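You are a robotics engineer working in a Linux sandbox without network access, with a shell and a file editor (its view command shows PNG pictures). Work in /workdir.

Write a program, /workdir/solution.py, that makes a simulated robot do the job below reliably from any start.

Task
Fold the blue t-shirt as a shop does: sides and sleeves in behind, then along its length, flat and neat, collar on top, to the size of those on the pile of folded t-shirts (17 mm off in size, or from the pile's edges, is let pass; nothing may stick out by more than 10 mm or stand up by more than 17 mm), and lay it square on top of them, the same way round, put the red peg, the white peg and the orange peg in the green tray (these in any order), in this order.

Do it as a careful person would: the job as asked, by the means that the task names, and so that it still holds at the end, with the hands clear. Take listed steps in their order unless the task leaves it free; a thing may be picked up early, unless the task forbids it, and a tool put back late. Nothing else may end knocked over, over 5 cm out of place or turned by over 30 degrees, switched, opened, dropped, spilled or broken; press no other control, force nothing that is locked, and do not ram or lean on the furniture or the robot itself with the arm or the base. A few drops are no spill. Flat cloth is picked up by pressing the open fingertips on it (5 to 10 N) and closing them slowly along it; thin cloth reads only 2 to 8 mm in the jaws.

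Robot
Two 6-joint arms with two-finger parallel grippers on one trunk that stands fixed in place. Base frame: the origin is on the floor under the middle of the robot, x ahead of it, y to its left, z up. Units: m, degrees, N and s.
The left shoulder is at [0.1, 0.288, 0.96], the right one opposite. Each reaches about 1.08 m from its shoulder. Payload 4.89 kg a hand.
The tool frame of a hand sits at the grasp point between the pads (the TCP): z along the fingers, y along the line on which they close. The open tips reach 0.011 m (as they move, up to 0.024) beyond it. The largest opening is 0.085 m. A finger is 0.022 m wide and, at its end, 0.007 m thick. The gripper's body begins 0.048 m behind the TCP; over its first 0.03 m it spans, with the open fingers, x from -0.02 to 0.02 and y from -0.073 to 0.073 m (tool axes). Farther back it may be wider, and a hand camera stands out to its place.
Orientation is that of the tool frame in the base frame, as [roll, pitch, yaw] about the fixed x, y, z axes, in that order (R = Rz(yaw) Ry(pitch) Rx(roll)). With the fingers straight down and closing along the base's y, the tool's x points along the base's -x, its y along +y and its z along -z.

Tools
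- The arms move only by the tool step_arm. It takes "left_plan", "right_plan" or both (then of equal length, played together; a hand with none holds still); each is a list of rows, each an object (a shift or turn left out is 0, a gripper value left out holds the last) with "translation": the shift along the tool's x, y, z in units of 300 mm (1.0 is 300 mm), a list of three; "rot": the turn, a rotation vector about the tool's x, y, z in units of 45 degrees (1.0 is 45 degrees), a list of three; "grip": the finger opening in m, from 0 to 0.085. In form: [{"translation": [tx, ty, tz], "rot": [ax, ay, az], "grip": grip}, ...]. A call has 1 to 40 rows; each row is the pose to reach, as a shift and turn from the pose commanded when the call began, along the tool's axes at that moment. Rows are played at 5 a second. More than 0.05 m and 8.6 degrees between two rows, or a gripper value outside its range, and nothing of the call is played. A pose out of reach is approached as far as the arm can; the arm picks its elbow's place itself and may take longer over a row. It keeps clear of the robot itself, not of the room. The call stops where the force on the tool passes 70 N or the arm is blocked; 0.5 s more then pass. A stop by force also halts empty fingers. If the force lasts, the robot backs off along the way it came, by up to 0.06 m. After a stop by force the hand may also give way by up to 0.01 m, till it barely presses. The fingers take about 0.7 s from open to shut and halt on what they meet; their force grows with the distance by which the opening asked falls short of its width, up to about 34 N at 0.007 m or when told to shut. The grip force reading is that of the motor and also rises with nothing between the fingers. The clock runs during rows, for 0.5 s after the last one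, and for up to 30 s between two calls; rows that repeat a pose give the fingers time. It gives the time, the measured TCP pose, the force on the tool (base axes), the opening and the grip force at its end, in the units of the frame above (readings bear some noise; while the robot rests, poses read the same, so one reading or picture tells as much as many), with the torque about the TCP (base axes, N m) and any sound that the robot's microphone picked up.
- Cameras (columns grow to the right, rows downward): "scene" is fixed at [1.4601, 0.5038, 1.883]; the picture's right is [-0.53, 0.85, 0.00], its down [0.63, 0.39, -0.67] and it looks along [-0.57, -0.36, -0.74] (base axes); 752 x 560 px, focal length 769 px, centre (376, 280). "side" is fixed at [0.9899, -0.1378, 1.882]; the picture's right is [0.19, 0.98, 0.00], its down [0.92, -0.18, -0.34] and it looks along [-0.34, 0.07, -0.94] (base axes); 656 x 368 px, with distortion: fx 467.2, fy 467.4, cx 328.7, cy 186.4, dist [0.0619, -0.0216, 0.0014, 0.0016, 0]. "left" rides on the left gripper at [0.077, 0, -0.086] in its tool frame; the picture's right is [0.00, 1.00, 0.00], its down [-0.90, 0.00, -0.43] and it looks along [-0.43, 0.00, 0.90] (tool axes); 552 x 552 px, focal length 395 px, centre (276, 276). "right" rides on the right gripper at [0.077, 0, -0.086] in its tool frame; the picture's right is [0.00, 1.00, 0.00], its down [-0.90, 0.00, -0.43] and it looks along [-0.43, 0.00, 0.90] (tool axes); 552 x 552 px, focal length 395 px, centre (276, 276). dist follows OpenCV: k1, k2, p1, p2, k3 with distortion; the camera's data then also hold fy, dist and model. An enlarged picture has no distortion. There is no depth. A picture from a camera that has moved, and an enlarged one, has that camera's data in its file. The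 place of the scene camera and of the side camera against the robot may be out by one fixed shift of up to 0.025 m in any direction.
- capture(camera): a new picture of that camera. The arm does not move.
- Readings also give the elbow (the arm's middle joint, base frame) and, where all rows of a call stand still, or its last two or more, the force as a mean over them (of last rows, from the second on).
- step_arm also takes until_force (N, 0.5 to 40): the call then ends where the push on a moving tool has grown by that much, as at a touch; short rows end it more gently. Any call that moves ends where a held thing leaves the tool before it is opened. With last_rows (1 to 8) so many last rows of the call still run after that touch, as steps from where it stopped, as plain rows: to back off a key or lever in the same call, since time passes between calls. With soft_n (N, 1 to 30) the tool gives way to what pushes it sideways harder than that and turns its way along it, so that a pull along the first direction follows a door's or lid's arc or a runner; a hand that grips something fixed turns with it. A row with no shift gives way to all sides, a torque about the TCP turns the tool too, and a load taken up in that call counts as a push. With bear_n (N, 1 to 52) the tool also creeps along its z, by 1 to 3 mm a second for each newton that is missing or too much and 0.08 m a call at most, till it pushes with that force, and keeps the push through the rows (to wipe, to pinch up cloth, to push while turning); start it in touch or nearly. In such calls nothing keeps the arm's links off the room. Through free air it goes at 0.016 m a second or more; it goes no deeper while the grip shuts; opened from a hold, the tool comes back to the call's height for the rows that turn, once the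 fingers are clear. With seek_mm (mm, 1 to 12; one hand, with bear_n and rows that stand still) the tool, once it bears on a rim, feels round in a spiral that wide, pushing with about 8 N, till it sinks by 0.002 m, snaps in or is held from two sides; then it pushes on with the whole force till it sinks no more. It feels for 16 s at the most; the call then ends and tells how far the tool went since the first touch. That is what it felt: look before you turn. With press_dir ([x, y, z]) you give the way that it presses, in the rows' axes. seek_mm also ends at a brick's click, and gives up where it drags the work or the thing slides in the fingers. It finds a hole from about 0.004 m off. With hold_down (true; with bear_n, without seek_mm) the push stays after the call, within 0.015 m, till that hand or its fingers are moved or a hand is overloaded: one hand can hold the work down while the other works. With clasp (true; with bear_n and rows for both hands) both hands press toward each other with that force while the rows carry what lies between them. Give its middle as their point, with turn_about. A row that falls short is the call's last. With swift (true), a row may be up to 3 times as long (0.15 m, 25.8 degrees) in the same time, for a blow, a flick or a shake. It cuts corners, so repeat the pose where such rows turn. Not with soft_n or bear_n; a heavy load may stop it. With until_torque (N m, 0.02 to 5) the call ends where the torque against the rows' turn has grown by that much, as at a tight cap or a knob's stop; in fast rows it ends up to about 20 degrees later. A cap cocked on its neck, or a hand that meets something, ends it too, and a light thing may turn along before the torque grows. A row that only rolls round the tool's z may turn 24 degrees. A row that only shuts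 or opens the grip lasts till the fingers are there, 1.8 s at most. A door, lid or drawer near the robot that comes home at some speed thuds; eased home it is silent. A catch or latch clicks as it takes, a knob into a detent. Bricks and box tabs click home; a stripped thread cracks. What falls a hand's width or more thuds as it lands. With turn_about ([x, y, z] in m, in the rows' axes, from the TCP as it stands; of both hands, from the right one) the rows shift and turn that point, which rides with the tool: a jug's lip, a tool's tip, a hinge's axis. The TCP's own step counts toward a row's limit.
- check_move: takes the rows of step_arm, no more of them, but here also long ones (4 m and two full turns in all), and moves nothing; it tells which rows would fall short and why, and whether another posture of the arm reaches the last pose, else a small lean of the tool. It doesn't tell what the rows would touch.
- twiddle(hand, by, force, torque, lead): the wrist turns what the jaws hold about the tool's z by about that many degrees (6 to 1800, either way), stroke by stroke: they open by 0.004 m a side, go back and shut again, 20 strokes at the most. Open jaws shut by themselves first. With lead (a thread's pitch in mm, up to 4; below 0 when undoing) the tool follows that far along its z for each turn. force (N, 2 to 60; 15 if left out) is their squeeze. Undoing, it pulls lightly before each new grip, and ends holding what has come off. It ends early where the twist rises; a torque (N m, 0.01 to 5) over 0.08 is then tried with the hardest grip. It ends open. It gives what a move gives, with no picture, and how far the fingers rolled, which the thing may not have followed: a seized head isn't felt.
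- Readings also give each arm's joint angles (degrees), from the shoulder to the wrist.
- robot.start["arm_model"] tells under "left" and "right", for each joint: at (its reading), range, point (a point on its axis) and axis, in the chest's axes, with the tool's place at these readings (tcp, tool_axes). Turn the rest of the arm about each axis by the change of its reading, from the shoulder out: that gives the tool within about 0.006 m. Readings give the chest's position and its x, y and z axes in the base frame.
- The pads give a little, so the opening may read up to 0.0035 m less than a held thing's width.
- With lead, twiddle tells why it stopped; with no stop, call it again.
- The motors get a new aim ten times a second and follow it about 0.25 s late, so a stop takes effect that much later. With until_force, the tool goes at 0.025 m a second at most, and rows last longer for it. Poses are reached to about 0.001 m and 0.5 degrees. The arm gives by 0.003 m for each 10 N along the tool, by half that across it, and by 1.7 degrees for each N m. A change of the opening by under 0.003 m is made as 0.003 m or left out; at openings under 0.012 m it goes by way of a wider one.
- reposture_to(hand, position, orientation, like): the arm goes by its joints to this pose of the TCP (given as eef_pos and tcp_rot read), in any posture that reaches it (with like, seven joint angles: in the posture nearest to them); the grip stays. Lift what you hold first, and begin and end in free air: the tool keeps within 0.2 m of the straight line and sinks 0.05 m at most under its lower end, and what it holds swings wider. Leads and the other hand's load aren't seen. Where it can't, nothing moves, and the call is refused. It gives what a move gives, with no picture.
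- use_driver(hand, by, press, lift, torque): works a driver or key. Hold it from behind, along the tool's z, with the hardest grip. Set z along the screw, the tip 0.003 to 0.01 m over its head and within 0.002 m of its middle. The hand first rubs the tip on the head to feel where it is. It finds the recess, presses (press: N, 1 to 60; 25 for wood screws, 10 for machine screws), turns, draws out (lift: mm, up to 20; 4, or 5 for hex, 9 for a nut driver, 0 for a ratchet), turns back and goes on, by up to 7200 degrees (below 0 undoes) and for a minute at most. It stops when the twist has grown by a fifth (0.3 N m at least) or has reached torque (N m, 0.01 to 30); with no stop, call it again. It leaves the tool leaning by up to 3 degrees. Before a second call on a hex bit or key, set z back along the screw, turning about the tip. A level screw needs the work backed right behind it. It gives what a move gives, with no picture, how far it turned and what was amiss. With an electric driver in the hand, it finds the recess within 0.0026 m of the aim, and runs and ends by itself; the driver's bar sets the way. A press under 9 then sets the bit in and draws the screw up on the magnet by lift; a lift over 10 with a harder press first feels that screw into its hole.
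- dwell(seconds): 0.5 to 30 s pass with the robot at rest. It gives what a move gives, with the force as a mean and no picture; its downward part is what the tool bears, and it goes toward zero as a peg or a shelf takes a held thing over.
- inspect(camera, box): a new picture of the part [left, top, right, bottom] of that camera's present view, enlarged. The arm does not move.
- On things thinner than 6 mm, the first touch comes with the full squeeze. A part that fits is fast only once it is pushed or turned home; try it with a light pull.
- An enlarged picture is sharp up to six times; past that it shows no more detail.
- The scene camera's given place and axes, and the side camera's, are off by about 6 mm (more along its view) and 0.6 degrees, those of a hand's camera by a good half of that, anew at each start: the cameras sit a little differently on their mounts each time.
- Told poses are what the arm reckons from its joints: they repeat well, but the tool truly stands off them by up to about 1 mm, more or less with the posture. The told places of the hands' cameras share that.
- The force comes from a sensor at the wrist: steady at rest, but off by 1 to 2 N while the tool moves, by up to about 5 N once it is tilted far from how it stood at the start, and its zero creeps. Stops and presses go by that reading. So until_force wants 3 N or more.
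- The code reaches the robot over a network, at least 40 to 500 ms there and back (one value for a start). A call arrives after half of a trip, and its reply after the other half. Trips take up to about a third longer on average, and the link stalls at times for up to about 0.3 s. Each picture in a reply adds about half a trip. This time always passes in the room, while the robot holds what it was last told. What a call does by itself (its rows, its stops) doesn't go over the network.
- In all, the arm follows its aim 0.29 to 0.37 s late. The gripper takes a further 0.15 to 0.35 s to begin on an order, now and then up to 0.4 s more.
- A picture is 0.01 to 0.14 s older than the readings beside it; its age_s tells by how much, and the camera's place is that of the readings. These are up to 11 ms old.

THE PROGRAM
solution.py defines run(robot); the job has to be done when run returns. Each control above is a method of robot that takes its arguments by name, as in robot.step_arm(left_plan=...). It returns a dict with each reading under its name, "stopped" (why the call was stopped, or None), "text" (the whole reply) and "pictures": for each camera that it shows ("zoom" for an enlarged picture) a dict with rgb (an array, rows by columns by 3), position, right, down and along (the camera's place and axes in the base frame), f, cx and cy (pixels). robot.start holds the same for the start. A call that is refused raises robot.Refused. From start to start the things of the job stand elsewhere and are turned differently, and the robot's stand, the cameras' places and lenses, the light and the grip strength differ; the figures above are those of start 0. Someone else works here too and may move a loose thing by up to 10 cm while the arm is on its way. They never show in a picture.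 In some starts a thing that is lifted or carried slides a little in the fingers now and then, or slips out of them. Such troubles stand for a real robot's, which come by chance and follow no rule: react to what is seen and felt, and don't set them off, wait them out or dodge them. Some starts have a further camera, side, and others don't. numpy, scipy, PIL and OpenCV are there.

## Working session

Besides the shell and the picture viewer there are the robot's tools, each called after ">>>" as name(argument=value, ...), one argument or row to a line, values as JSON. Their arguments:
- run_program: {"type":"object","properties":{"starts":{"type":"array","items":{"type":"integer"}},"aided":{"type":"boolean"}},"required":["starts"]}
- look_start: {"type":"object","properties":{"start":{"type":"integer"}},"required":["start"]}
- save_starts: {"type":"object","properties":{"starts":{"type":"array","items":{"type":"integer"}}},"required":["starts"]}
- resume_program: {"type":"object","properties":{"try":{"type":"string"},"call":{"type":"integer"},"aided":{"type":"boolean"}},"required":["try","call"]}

Start 0 reads:
clock: 0.0
left_eef_pos: [0.6439, 0.4567, 1.0508]
left_tcp_rot: [-180.0, 0.1, 180.0]
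left_wrist_force: [0.0, 0.0, 0.0]
left_ft_torque: [0.0, 0.0, 0.0]
left_gripper_width: 0.0851
left_grip_force: 0.1
left_joint angles: [-16.9, 11.7, 0.0, 90.6, 102.4, 89.9, -16.8]
left_elbow: [0.1441, 0.438, 1.3759]
right_eef_pos: [0.5435, -0.1382, 1.0243]
right_tcp_rot: [-180.0, 0.1, 179.9]
right_wrist_force: [0.0, 0.0, 0.0]
right_ft_torque: [0.0, 0.0, 0.0]
right_gripper_width: 0.0851
right_grip_force: 0.1
right_joint angles: [16.4, 9.2, 0.0, 97.6, 106.9, 90.0, 16.5]
right_elbow: [0.123, -0.3941, 1.38]
chest position: [-0.0, -0.0, 0.9599]
chest axes: [[1.0, -0.0004, 0.0], [0.0004, 1.0, 0.0], [0.0, 0.0, 1.0]]
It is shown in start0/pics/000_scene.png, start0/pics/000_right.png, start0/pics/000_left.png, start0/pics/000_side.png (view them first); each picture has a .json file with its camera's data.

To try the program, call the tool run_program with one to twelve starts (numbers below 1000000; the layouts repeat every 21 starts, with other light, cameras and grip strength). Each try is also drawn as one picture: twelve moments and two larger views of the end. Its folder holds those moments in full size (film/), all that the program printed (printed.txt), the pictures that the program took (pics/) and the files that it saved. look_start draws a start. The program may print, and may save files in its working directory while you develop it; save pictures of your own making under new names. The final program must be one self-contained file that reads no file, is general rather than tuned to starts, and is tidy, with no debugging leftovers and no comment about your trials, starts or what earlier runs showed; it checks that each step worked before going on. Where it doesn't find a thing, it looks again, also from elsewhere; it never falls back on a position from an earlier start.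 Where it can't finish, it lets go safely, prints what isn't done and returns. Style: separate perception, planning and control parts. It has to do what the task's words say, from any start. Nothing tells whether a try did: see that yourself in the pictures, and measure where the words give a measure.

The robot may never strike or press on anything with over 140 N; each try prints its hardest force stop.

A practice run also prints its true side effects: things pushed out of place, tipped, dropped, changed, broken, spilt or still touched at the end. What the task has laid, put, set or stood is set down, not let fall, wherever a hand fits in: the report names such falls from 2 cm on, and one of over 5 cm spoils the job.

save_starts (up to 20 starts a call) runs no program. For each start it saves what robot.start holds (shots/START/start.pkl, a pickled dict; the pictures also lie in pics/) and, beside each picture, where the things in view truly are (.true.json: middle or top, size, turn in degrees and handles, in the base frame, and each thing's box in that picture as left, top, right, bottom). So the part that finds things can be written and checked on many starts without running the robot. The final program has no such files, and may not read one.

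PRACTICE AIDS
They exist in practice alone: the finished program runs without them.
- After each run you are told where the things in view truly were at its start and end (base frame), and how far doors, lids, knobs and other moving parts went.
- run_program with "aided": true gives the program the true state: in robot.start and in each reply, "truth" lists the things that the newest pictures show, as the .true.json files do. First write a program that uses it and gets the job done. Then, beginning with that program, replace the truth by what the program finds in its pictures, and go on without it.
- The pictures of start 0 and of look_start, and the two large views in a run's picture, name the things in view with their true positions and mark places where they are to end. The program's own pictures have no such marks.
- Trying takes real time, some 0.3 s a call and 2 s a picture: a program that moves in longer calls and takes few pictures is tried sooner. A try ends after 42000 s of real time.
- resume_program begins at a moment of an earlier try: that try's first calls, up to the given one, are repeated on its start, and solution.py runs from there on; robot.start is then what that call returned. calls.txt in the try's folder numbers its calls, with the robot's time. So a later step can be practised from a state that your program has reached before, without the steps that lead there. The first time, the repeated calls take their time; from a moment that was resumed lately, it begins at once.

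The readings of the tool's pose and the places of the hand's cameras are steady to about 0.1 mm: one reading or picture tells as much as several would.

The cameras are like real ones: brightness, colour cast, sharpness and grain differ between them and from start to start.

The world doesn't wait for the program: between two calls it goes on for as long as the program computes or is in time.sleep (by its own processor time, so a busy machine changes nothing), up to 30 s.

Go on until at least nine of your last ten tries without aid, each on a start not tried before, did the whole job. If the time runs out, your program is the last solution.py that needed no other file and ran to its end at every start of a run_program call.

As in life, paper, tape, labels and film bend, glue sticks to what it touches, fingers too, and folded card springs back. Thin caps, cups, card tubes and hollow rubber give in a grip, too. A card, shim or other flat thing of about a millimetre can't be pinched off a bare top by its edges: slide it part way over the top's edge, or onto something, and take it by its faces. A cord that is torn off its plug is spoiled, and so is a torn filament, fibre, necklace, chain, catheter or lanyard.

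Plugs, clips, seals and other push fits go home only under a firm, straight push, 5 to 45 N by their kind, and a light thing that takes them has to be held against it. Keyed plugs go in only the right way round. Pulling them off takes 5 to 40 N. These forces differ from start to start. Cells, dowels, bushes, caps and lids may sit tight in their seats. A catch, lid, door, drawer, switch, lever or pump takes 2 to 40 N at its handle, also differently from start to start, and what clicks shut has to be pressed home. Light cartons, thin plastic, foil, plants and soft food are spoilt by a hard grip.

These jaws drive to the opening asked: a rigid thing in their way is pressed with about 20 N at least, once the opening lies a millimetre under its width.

```bash
cd /workdir; ls -laR . | head -50; cat start0/pics/*.json; nproc; free -g; python3 --version
```

```text
.:
total 16
drwxr-xr-x  4 agent agent 4096 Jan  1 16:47 .
drwxr-xr-x 22 root  root  4096 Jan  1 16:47 ..
drwxr-xr-x  2 agent agent 4096 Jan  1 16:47 pics
drwxr-xr-x  3 agent agent 4096 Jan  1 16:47 start0

./pics:
total 8
drwxr-xr-x 2 agent agent 4096 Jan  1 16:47 .
drwxr-xr-x 4 agent agent 4096 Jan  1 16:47 ..

./start0:
total 12
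drwxr-xr-x 3 agent agent 4096 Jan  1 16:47 .
drwxr-xr-x 4 agent agent 4096 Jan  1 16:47 ..
drwxr-xr-x 2 agent agent 4096 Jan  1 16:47 pics

./start0/pics:
total 1700
drwxr-xr-x 2 agent agent   4096 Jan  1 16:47 .
drwxr-xr-x 3 agent agent   4096 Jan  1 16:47 ..
-rw-r--r-- 1 agent agent    194 Jan  1  1970 000_left.json
-rw-r--r-- 1 agent agent 416163 Jan  1  1970 000_left.png
-rw-r--r-- 1 agent agent    196 Jan  1  1970 000_right.json
-rw-r--r-- 1 agent agent 331262 Jan  1  1970 000_right.png
-rw-r--r-- 1 agent agent    195 Jan  1  1970 000_scene.json
-rw-r--r-- 1 agent agent 609098 Jan  1  1970 000_scene.png
-rw-r--r-- 1 agent agent    275 Jan  1  1970 000_side.json
-rw-r--r-- 1 agent agent 353650 Jan  1  1970 000_side.png
{"position": [0.5664, 0.4569, 1.1373], "right": [0.0002, 1.0, -0.0013], "down": [0.902, 0.0004, 0.4318], "along": [0.4318, -0.0013, -0.902], "f": 395.1, "cx": 276.0, "cy": 276.0, "age_s": 0.023}{"position": [0.4667, -0.1377, 1.11], "right": [0.0026, 1.0, -0.0003], "down": [0.9022, -0.0022, 0.4312], "along": [0.4312, -0.0014, -0.9023], "f": 395.1, "cx": 276.0, "cy": 276.0, "age_s": 0.037}{"position": [1.4601, 0.5038, 1.883], "right": [-0.5303, 0.8478, 0.0], "down": [0.627, 0.3922, -0.6731], "along": [-0.5706, -0.357, -0.7396], "f": 769.3, "cx": 376.0, "cy": 280.0, "age_s": 0.042}{"position": [0.9899, -0.1378, 1.882], "right": [0.1892, 0.9819, 0.0], "down": [0.9217, -0.1776, -0.3449], "along": [-0.3386, 0.0653, -0.9387], "f": 467.2, "cx": 328.7, "cy": 186.4, "fy": 467.4, "dist": [0.0619, -0.0216, 0.0014, 0.0016, 0], "model": "radial", "age_s": 0.035}2
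               total        used        free      shared  buff/cache   available
Mem:               3           0           3           0           0           3
Swap:              0           0           0
Python 3.13.15
```

View /workdir/start0/pics/000_scene.png

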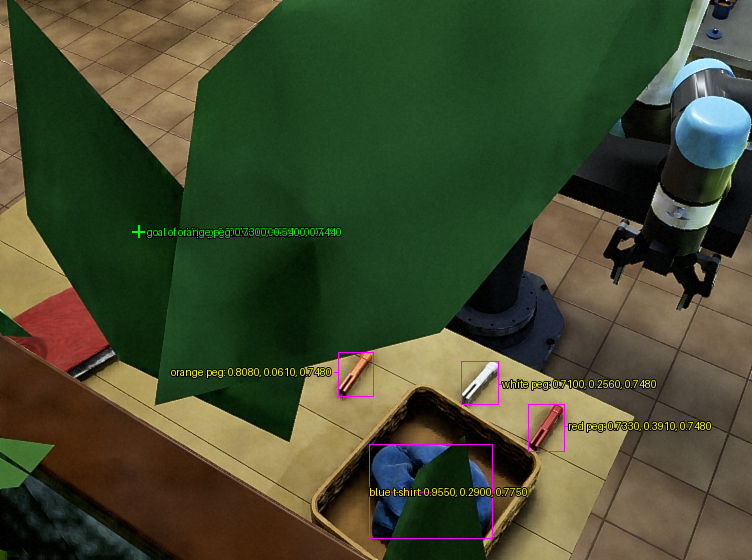

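View /workdir/start0/pics/000_side.png

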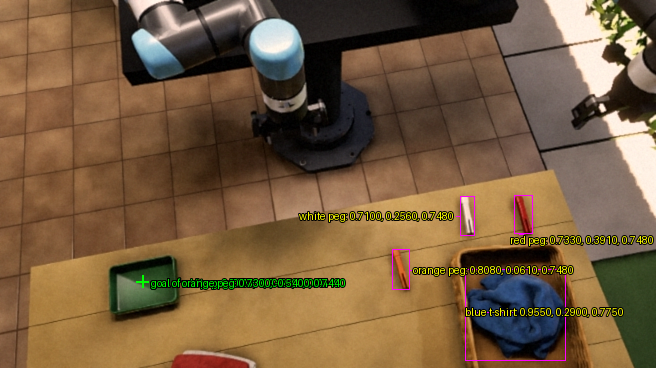

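View /workdir/start0/pics/000_left.png

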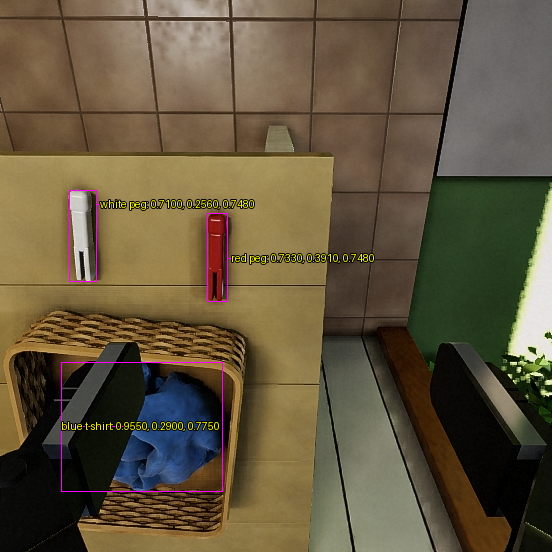

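View /workdir/start0/pics/000_right.png

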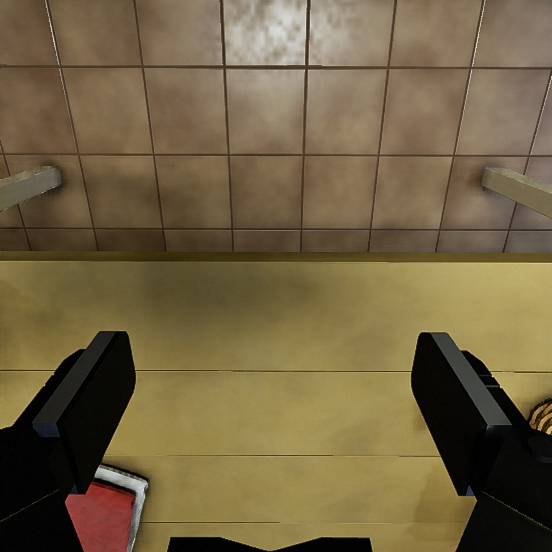

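>>> save_starts(
  starts=[0,1,2,3,4,5,6,7,8,9,10,11,12,13,14,15,16,17,18,19],
)

```text
shots/0: start.pkl, pics/000_scene.true.json, pics/000_right.true.json, pics/000_left.true.json, pics/000_side.true.json
shots/1: start.pkl, pics/000_scene.true.json, pics/000_right.true.json, pics/000_left.true.json, pics/000_side.true.json
shots/2: start.pkl, pics/000_scene.true.json, pics/000_right.true.json, pics/000_left.true.json, pics/000_side.true.json
shots/3: start.pkl, pics/000_scene.true.json, pics/000_right.true.json, pics/000_left.true.json, pics/000_side.true.json
shots/4: start.pkl, pics/000_scene.true.json, pics/000_right.true.json, pics/000_left.true.json, pics/000_side.true.json
shots/5: start.pkl, pics/000_scene.true.json, pics/000_right.true.json, pics/000_left.true.json, pics/000_side.true.json
shots/6: start.pkl, pics/000_scene.true.json, pics/000_right.true.json, pics/000_left.true.json, pics/000_side.true.json
shots/7: start.pkl, pics/000_scene.true.json, pics/000_right.true.json, pics/000_left.true.json, pics/000_side.true.json
shots/8: start.pkl, pics/000_scene.true.json, pics/000_right.true.json, pics/000_left.true.json, pics/000_side.true.json
shots/9: start.pkl, pics/000_scene.true.json, pics/000_right.true.json, pics/000_left.true.json, pics/000_side.true.json
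shots/10: start.pkl, pics/000_scene.true.json, pics/000_right.true.json, pics/000_left.true.json, pics/000_side.true.json
shots/11: start.pkl, pics/000_scene.true.json, pics/000_right.true.json, pics/000_left.true.json, pics/000_side.true.json
shots/12: start.pkl, pics/000_scene.true.json, pics/000_right.true.json, pics/000_left.true.json, pics/000_side.true.json
shots/13: start.pkl, pics/000_scene.true.json, pics/000_right.true.json, pics/000_left.true.json, pics/000_side.true.json
shots/14: start.pkl, pics/000_scene.true.json, pics/000_right.true.json, pics/000_left.true.json, pics/000_side.true.json
shots/15: start.pkl, pics/000_scene.true.json, pics/000_right.true.json, pics/000_left.true.json, pics/000_side.true.json
shots/16: start.pkl, pics/000_scene.true.json, pics/000_right.true.json, pics/000_left.true.json, pics/000_side.true.json
shots/17: start.pkl, pics/000_scene.true.json, pics/000_right.true.json, pics/000_left.true.json, pics/000_side.true.json
shots/18: start.pkl, pics/000_scene.true.json, pics/000_right.true.json, pics/000_left.true.json, pics/000_side.true.json
shots/19: start.pkl, pics/000_scene.true.json, pics/000_right.true.json, pics/000_left.true.json, pics/000_side.true.json
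```

>>> look_start(
  start=1,
)

```text
clock: 0.0
left_eef_pos: [0.5238, 0.2003, 1.1018]
left_tcp_rot: [-179.9, 0.1, 179.9]
left_wrist_force: [0.0, 0.0, 0.0]
left_ft_torque: [0.0, 0.0, 0.0]
left_gripper_width: 0.0853
left_grip_force: 0.2
left_joint angles: [10.2, 0.7, 0.0, 95.4, 96.1, 89.9, 10.1]
left_elbow: [0.064, 0.4121, 1.3849]
right_eef_pos: [0.6456, -0.2577, 1.0505]
right_tcp_rot: [-179.9, 0.0, 179.9]
right_wrist_force: [0.0, 0.0, 0.0]
right_ft_torque: [0.0, 0.0, 0.0]
right_gripper_width: 0.0853
right_grip_force: 0.0
right_joint angles: [2.8, 14.8, 0.0, 86.7, 101.5, 90.1, 2.8]
right_elbow: [0.1679, -0.4083, 1.371]
chest position: [-0.0001, 0.0001, 0.9599]
chest axes: [[1.0, -0.0004, 0.0], [0.0004, 1.0, 0.0], [0.0, 0.0, 1.0]]
pictures: runs/002_start1/pics/000_scene.png, runs/002_start1/pics/000_right.png, runs/002_start1/pics/000_left.png, runs/002_start1/pics/000_side.png
```

```bash
cd /workdir; ls shots/0 shots/0/pics; cat shots/0/pics/*.true.json; echo; python3 -c "
import pickle
s=pickle.load(open('shots/0/start.pkl','rb'))
for k,v in s.items():
    if k=='pictures':
        for c,p in v.items(): print(c,{a:(b.shape if a=='rgb' else b) for a,b in p.items()})
    else: print(k,v)
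"; pip list 2>/dev/null
```

```text
shots/0:
pics
start.pkl

shots/0/pics:
000_left.json
000_left.png
000_left.true.json
000_right.json
000_right.png
000_right.true.json
000_scene.json
000_scene.png
000_scene.true.json
000_side.json
000_side.png
000_side.true.json
{"time_s": 0.0, "things": [{"name": "blue t-shirt", "centre": [0.955, 0.29, 0.775], "corners": [[0.916, 0.187, 0.748], [1.046, 0.243, 0.748], [0.973, 0.386, 0.782], [0.857, 0.296, 0.752]], "top_z": 0.837, "own_corners": [[1.0, 0.264, 0.747], [0.935, 0.277, 0.747], [0.867, 0.279, 0.747], [1.024, 0.32, 0.747]], "lies_open": 0.2, "neck": [0.902, 0.311, 0.768], "box": [61, 362, 222, 491]}, {"name": "red peg", "centre": [0.733, 0.391, 0.748], "size": [0.096, 0.019, 0.016], "yaw": -5.0, "tilt": 0, "foot_top_z": [0.74, 0.756], "box": [207, 213, 227, 301]}, {"name": "peg dish", "top": [0.73, -0.54, 0.744], "size": [0.144, 0.104], "yaw": -90.0}, {"name": "white peg", "centre": [0.71, 0.256, 0.748], "size": [0.096, 0.019, 0.016], "yaw": -8.0, "tilt": 0, "foot_top_z": [0.74, 0.756], "box": [69, 190, 96, 281]}, {"name": "orange peg", "centre": [0.808, 0.061, 0.748], "size": [0.096, 0.019, 0.016], "yaw": 2.0, "tilt": 0, "foot_top_z": [0.74, 0.756]}]}{"time_s": 0.0, "things": [{"name": "blue t-shirt", "centre": [0.955, 0.29, 0.775], "corners": [[0.916, 0.187, 0.748], [1.046, 0.243, 0.748], [0.973, 0.386, 0.782], [0.857, 0.296, 0.752]], "top_z": 0.837, "own_corners": [[1.0, 0.264, 0.747], [0.935, 0.277, 0.747], [0.867, 0.279, 0.747], [1.024, 0.32, 0.747]], "lies_open": 0.2, "neck": [0.902, 0.311, 0.768]}, {"name": "red peg", "centre": [0.733, 0.391, 0.748], "size": [0.096, 0.019, 0.016], "yaw": -5.0, "tilt": 0, "foot_top_z": [0.74, 0.756]}, {"name": "peg dish", "top": [0.73, -0.54, 0.744], "size": [0.144, 0.104], "yaw": -90.0},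 {"name": "white peg", "centre": [0.71, 0.256, 0.748], "size": [0.096, 0.019, 0.016], "yaw": -8.0, "tilt": 0, "foot_top_z": [0.74, 0.756]}, {"name": "orange peg", "centre": [0.808, 0.061, 0.748], "size": [0.096, 0.019, 0.016], "yaw": 2.0, "tilt": 0, "foot_top_z": [0.74, 0.756]}]}{"time_s": 0.0, "things": [{"name": "blue t-shirt", "centre": [0.955, 0.29, 0.775], "corners": [[0.916, 0.187, 0.748], [1.046, 0.243, 0.748], [0.973, 0.386, 0.782], [0.857, 0.296, 0.752]], "top_z": 0.837, "own_corners": [[1.0, 0.264, 0.747], [0.935, 0.277, 0.747], [0.867, 0.279, 0.747], [1.024, 0.32, 0.747]], "lies_open": 0.2, "neck": [0.902, 0.311, 0.768], "box": [369, 444, 492, 538]}, {"name": "red peg", "centre": [0.733, 0.391, 0.748], "size": [0.096, 0.019, 0.016], "yaw": -5.0, "tilt": 0, "foot_top_z": [0.74, 0.756], "box": [528, 404, 564, 451]}, {"name": "peg dish", "top": [0.73, -0.54, 0.744], "size": [0.144, 0.104], "yaw": -90.0}, {"name": "white peg", "centre": [0.71, 0.256, 0.748], "size": [0.096, 0.019, 0.016], "yaw": -8.0, "tilt": 0, "foot_top_z": [0.74, 0.756], "box": [461, 361, 498, 404]}, {"name": "orange peg", "centre": [0.808, 0.061, 0.748], "size": [0.096, 0.019, 0.016], "yaw": 2.0, "tilt": 0, "foot_top_z": [0.74, 0.756], "box": [338, 352, 373, 396]}]}{"time_s": 0.0, "things": [{"name": "blue t-shirt", "centre": [0.955, 0.29, 0.775], "corners": [[0.916, 0.187, 0.748], [1.046, 0.243, 0.748], [0.973, 0.386, 0.782], [0.857, 0.296, 0.752]], "top_z": 0.837, "own_corners": [[1.0, 0.264, 0.747], [0.935, 0.277, 0.747], [0.867, 0.279, 0.747], [1.024, 0.32, 0.747]], "lies_open": 0.2, "neck": [0.902, 0.311, 0.768], "box": [465, 269, 565, 360]}, {"name": "red peg", "centre": [0.733, 0.391, 0.748], "size": [0.096, 0.019, 0.016], "yaw": -5.0, "tilt": 0, "foot_top_z": [0.74, 0.756], "box": [514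, 195, 532, 233]}, {"name": "peg dish", "top": [0.73, -0.54, 0.744], "size": [0.144, 0.104], "yaw": -90.0}, {"name": "white peg", "centre": [0.71, 0.256, 0.748], "size": [0.096, 0.019, 0.016], "yaw": -8.0, "tilt": 0, "foot_top_z": [0.74, 0.756], "box": [460, 196, 474, 235]}, {"name": "orange peg", "centre": [0.808, 0.061, 0.748], "size": [0.096, 0.019, 0.016], "yaw": 2.0, "tilt": 0, "foot_top_z": [0.74, 0.756], "box": [392, 249, 409, 289]}]}
stopped None
text clock: 0.0
left_eef_pos: [0.6439, 0.4567, 1.0508]
left_tcp_rot: [-180.0, 0.1, 180.0]
left_wrist_force: [0.0, 0.0, 0.0]
left_ft_torque: [0.0, 0.0, 0.0]
left_gripper_width: 0.0851
left_grip_force: 0.1
left_joint angles: [-16.9, 11.7, 0.0, 90.6, 102.4, 89.9, -16.8]
left_elbow: [0.1441, 0.438, 1.3759]
right_eef_pos: [0.5435, -0.1382, 1.0243]
right_tcp_rot: [-180.0, 0.1, 179.9]
right_wrist_force: [0.0, 0.0, 0.0]
right_ft_torque: [0.0, 0.0, 0.0]
right_gripper_width: 0.0851
right_grip_force: 0.1
right_joint angles: [16.4, 9.2, 0.0, 97.6, 106.9, 90.0, 16.5]
right_elbow: [0.123, -0.3941, 1.38]
chest position: [-0.0, -0.0, 0.9599]
chest axes: [[1.0, -0.0004, 0.0], [0.0004, 1.0, 0.0], [0.0, 0.0, 1.0]]
clock 0.0
left_eef_pos [0.6439, 0.4567, 1.0508]
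left_tcp_rot [-180.0, 0.1, 180.0]
left_wrist_force [0.0, 0.0, 0.0]
left_ft_torque [0.0, 0.0, 0.0]
left_gripper_width 0.0851
left_grip_force 0.1
left_joint angles [-16.9, 11.7, 0.0, 90.6, 102.4, 89.9, -16.8]
left_elbow [0.1441, 0.438, 1.3759]
right_eef_pos [0.5435, -0.1382, 1.0243]
right_tcp_rot [-180.0, 0.1, 179.9]
right_wrist_force [0.0, 0.0, 0.0]
right_ft_torque [0.0, 0.0, 0.0]
right_gripper_width 0.0851
right_grip_force 0.1
right_joint angles [16.4, 9.2, 0.0, 97.6, 106.9, 90.0, 16.5]
right_elbow [0.123, -0.3941, 1.38]
chest position [-0.0, -0.0, 0.9599]
chest axes [[1.0, -0.0004, 0.0], [0.0004, 1.0, 0.0], [0.0, 0.0, 1.0]]
scene {'position': array([1.4601, 0.5038, 1.883 ]), 'right': array([-0.5303,  0.8478,  0.    ]), 'down': array([ 0.627 ,  0.3922, -0.6731]), 'along': array([-0.5706, -0.357 , -0.7396]), 'f': 769.3, 'cx': 376.0, 'cy': 280.0, 'age_s': 0.042, 'rgb': (560, 752, 3)}
right {'position': array([ 0.4667, -0.1377,  1.11  ]), 'right': array([ 2.6e-03,  1.0e+00, -3.0e-04]), 'down': array([ 0.9022, -0.0022,  0.4312]), 'along': array([ 0.4312, -0.0014, -0.9023]), 'f': 395.1, 'cx': 276.0, 'cy': 276.0, 'age_s': 0.037, 'rgb': (552, 552, 3)}
left {'position': array([0.5664, 0.4569, 1.1373]), 'right': array([ 2.0e-04,  1.0e+00, -1.3e-03]), 'down': array([9.020e-01, 4.000e-04, 4.318e-01]), 'along': array([ 0.4318, -0.0013, -0.902 ]), 'f': 395.1, 'cx': 276.0, 'cy': 276.0, 'age_s': 0.023, 'rgb': (552, 552, 3)}
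side {'position': array([ 0.9899, -0.1378,  1.882 ]), 'right': array([0.1892, 0.9819, 0.    ]), 'down': array([ 0.9217, -0.1776, -0.3449]), 'along': array([-0.3386,  0.0653, -0.9387]), 'f': 467.2, 'cx': 328.7, 'cy': 186.4, 'fy': 467.4, 'dist': array([ 0.0619, -0.0216,  0.0014,  0.0016,  0.    ]), 'model': 'radial', 'age_s': 0.035, 'rgb': (368, 656, 3)}
arm_model {'left': {'at': [-16.9, 11.67, 0.0, 90.63, 102.38, 89.95, -16.84], 'range': [[-170.0, 170.0], [-95.0, 112.0], [0.0, 0.0], [2.0, 164.0], [-66.0, 273.0], [-170.0, 170.0], [-175.0, 175.0]], 'point': [[0.06, 0.42, 0.0], [0.1001, 0.288, 0.0], [0.1001, 0.288, 0.0], [0.1443, 0.4383, 0.4162], [0.5108, 0.5496, 0.3327], [0.5477, 0.4281, 0.3327], [0.6435, 0.4572, 0.2329]], 'axis': [[0.0, 0.0, -1.0], [-0.2907, 0.9568, 0.0], [0.0, 0.0, 0.0], [-0.2907, 0.9568, 0.0], [0.2907, -0.9568, 0.0], [0.9568, 0.2907, 0.0015], [-0.0017, 0.0004, 1.0]], 'slides': [False, False, False, False, False, False, False], 'tcp': [0.6438, 0.4571, 0.0908], 'tool_axes': [[-1.0, -0.0011, -0.0017], [-0.0011, 1.0, -0.0004], [0.0017, -0.0004, -1.0]]}, 'right': {'at': [16.41, 9.21, 0.0, 97.61, 106.88, 89.99, 16.47], 'range': [[-170.0, 170.0], [-95.0, 112.0], [0.0, 0.0], [2.0, 164.0], [-66.0, 273.0], [-170.0, 170.0], [-175.0, 175.0]], 'point': [[0.06, -0.42, 0.0], [0.021, -0.2876, 0.0], [0.021, -0.2876, 0.0], [0.1233, -0.3941, 0.4195], [0.4833, -0.2881, 0.3061], [0.4474, -0.1663, 0.3061], [0.5434, -0.138, 0.2062]], 'axis': [[0.0, 0.0, 1.0], [-0.2825, 0.9593, 0.0], [0.0, 0.0, 0.0], [-0.2825, 0.9593, 0.0], [0.2825, -0.9593, 0.0], [-0.9593, -0.2825, -0.001], [0.0009, 0.0005, -1.0]], 'slides': [False, False, False, False, False, False, False], 'tcp': [0.5435, -0.1379, 0.0641], 'tool_axes': [[-1.0, 0.0011, -0.0009], [0.0011, 1.0, 0.0005], [0.0009, 0.0005, -1.0]]}}
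```

```bash
cd /workdir; mkdir -p tmp; python3 -c "
import pickle,cv2,numpy as np
for cam in ['scene','side']:
  ims=[]
  for i in range(20):
    s=pickle.load(open(f'shots/{i}/start.pkl','rb'))
    p=s['pictures'].get(cam)
    if p is None: im=np.zeros((360,480,3),np.uint8)
    else:
      print(i,cam,p['rgb'].shape,np.round(p['position'],2),round(p['f']))
      im=cv2.resize(p['rgb'][...,::-1],(480,360),interpolation=cv2.INTER_AREA)
    cv2.putText(im,str(i),(5,25),0,0.9,(0,255,255),2)
    ims.append(im)
  cv2.imwrite(f'tmp/{cam}.png',np.vstack([np.hstack(ims[r*4:r*4+4]) for r in range(5)]))
"
```

```text
0 scene (560, 752, 3) [1.46 0.5  1.88] 769
1 scene (560, 752, 3) [1.1  0.4  1.49] 577
2 scene (560, 752, 3) [0.94 0.7  1.52] 519
3 scene (560, 752, 3) [1.19 0.71 1.46] 596
4 scene (560, 752, 3) [ 0.92 -0.36  1.74] 532
5 scene (560, 752, 3) [ 1.39 -0.67  1.95] 769
6 scene (560, 752, 3) [1.24 0.08 1.65] 617
7 scene (560, 752, 3) [ 1.09 -0.63  1.73] 583
8 scene (560, 752, 3) [ 1.28 -0.34  1.68] 589
9 scene (560, 752, 3) [1.1  0.83 1.81] 713
10 scene (560, 752, 3) [ 0.9  -0.77  1.45] 573
11 scene (560, 752, 3) [ 0.82 -0.66  1.43] 540
12 scene (560, 752, 3) [0.89 0.57 1.42] 508
13 scene (560, 752, 3) [ 1.43 -0.79  1.91] 769
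14 scene (560, 752, 3) [ 1.29 -0.17  1.71] 574
15 scene (560, 752, 3) [1.19 0.17 1.66] 593
16 scene (560, 752, 3) [ 1.24 -0.82  1.56] 637
17 scene (560, 752, 3) [0.78 0.68 1.5 ] 502
18 scene (560, 752, 3) [1.14 0.44 1.59] 536
19 scene (560, 752, 3) [ 1.34 -0.17  1.64] 590
0 side (368, 656, 3) [ 0.99 -0.14  1.88] 467
1 side (368, 656, 3) [ 0.82 -0.45  1.9 ] 365
2 side (368, 656, 3) [0.98 0.16 1.84] 344
3 side (368, 656, 3) [0.84 0.24 1.89] 307
4 side (368, 656, 3) [0.92 0.46 1.91] 369
5 side (368, 656, 3) [ 0.77 -0.42  1.89] 315
6 side (368, 656, 3) [ 0.71 -0.31  1.91] 347
7 side (368, 656, 3) [0.78 0.1  1.89] 292
8 side (368, 656, 3) [ 0.42 -0.28  1.89] 373
9 side (368, 656, 3) [0.74 0.04 1.89] 317
10 side (368, 656, 3) [ 0.82 -0.07  1.9 ] 445
11 side (368, 656, 3) [0.97 0.2  1.83] 397
12 side (368, 656, 3) [ 1.02 -0.47  1.85] 487
13 side (368, 656, 3) [ 0.73 -0.39  1.89] 377
14 side (368, 656, 3) [ 0.65 -0.47  1.91] 269
15 side (368, 656, 3) [ 0.66 -0.36  1.91] 268
16 side (368, 656, 3) [ 0.87 -0.11  1.85] 351
17 side (368, 656, 3) [0.91 0.24 2.17] 407
18 side (368, 656, 3) [0.67 0.1  1.86] 338
19 side (368, 656, 3) [ 0.64 -0.43  1.93] 269
```

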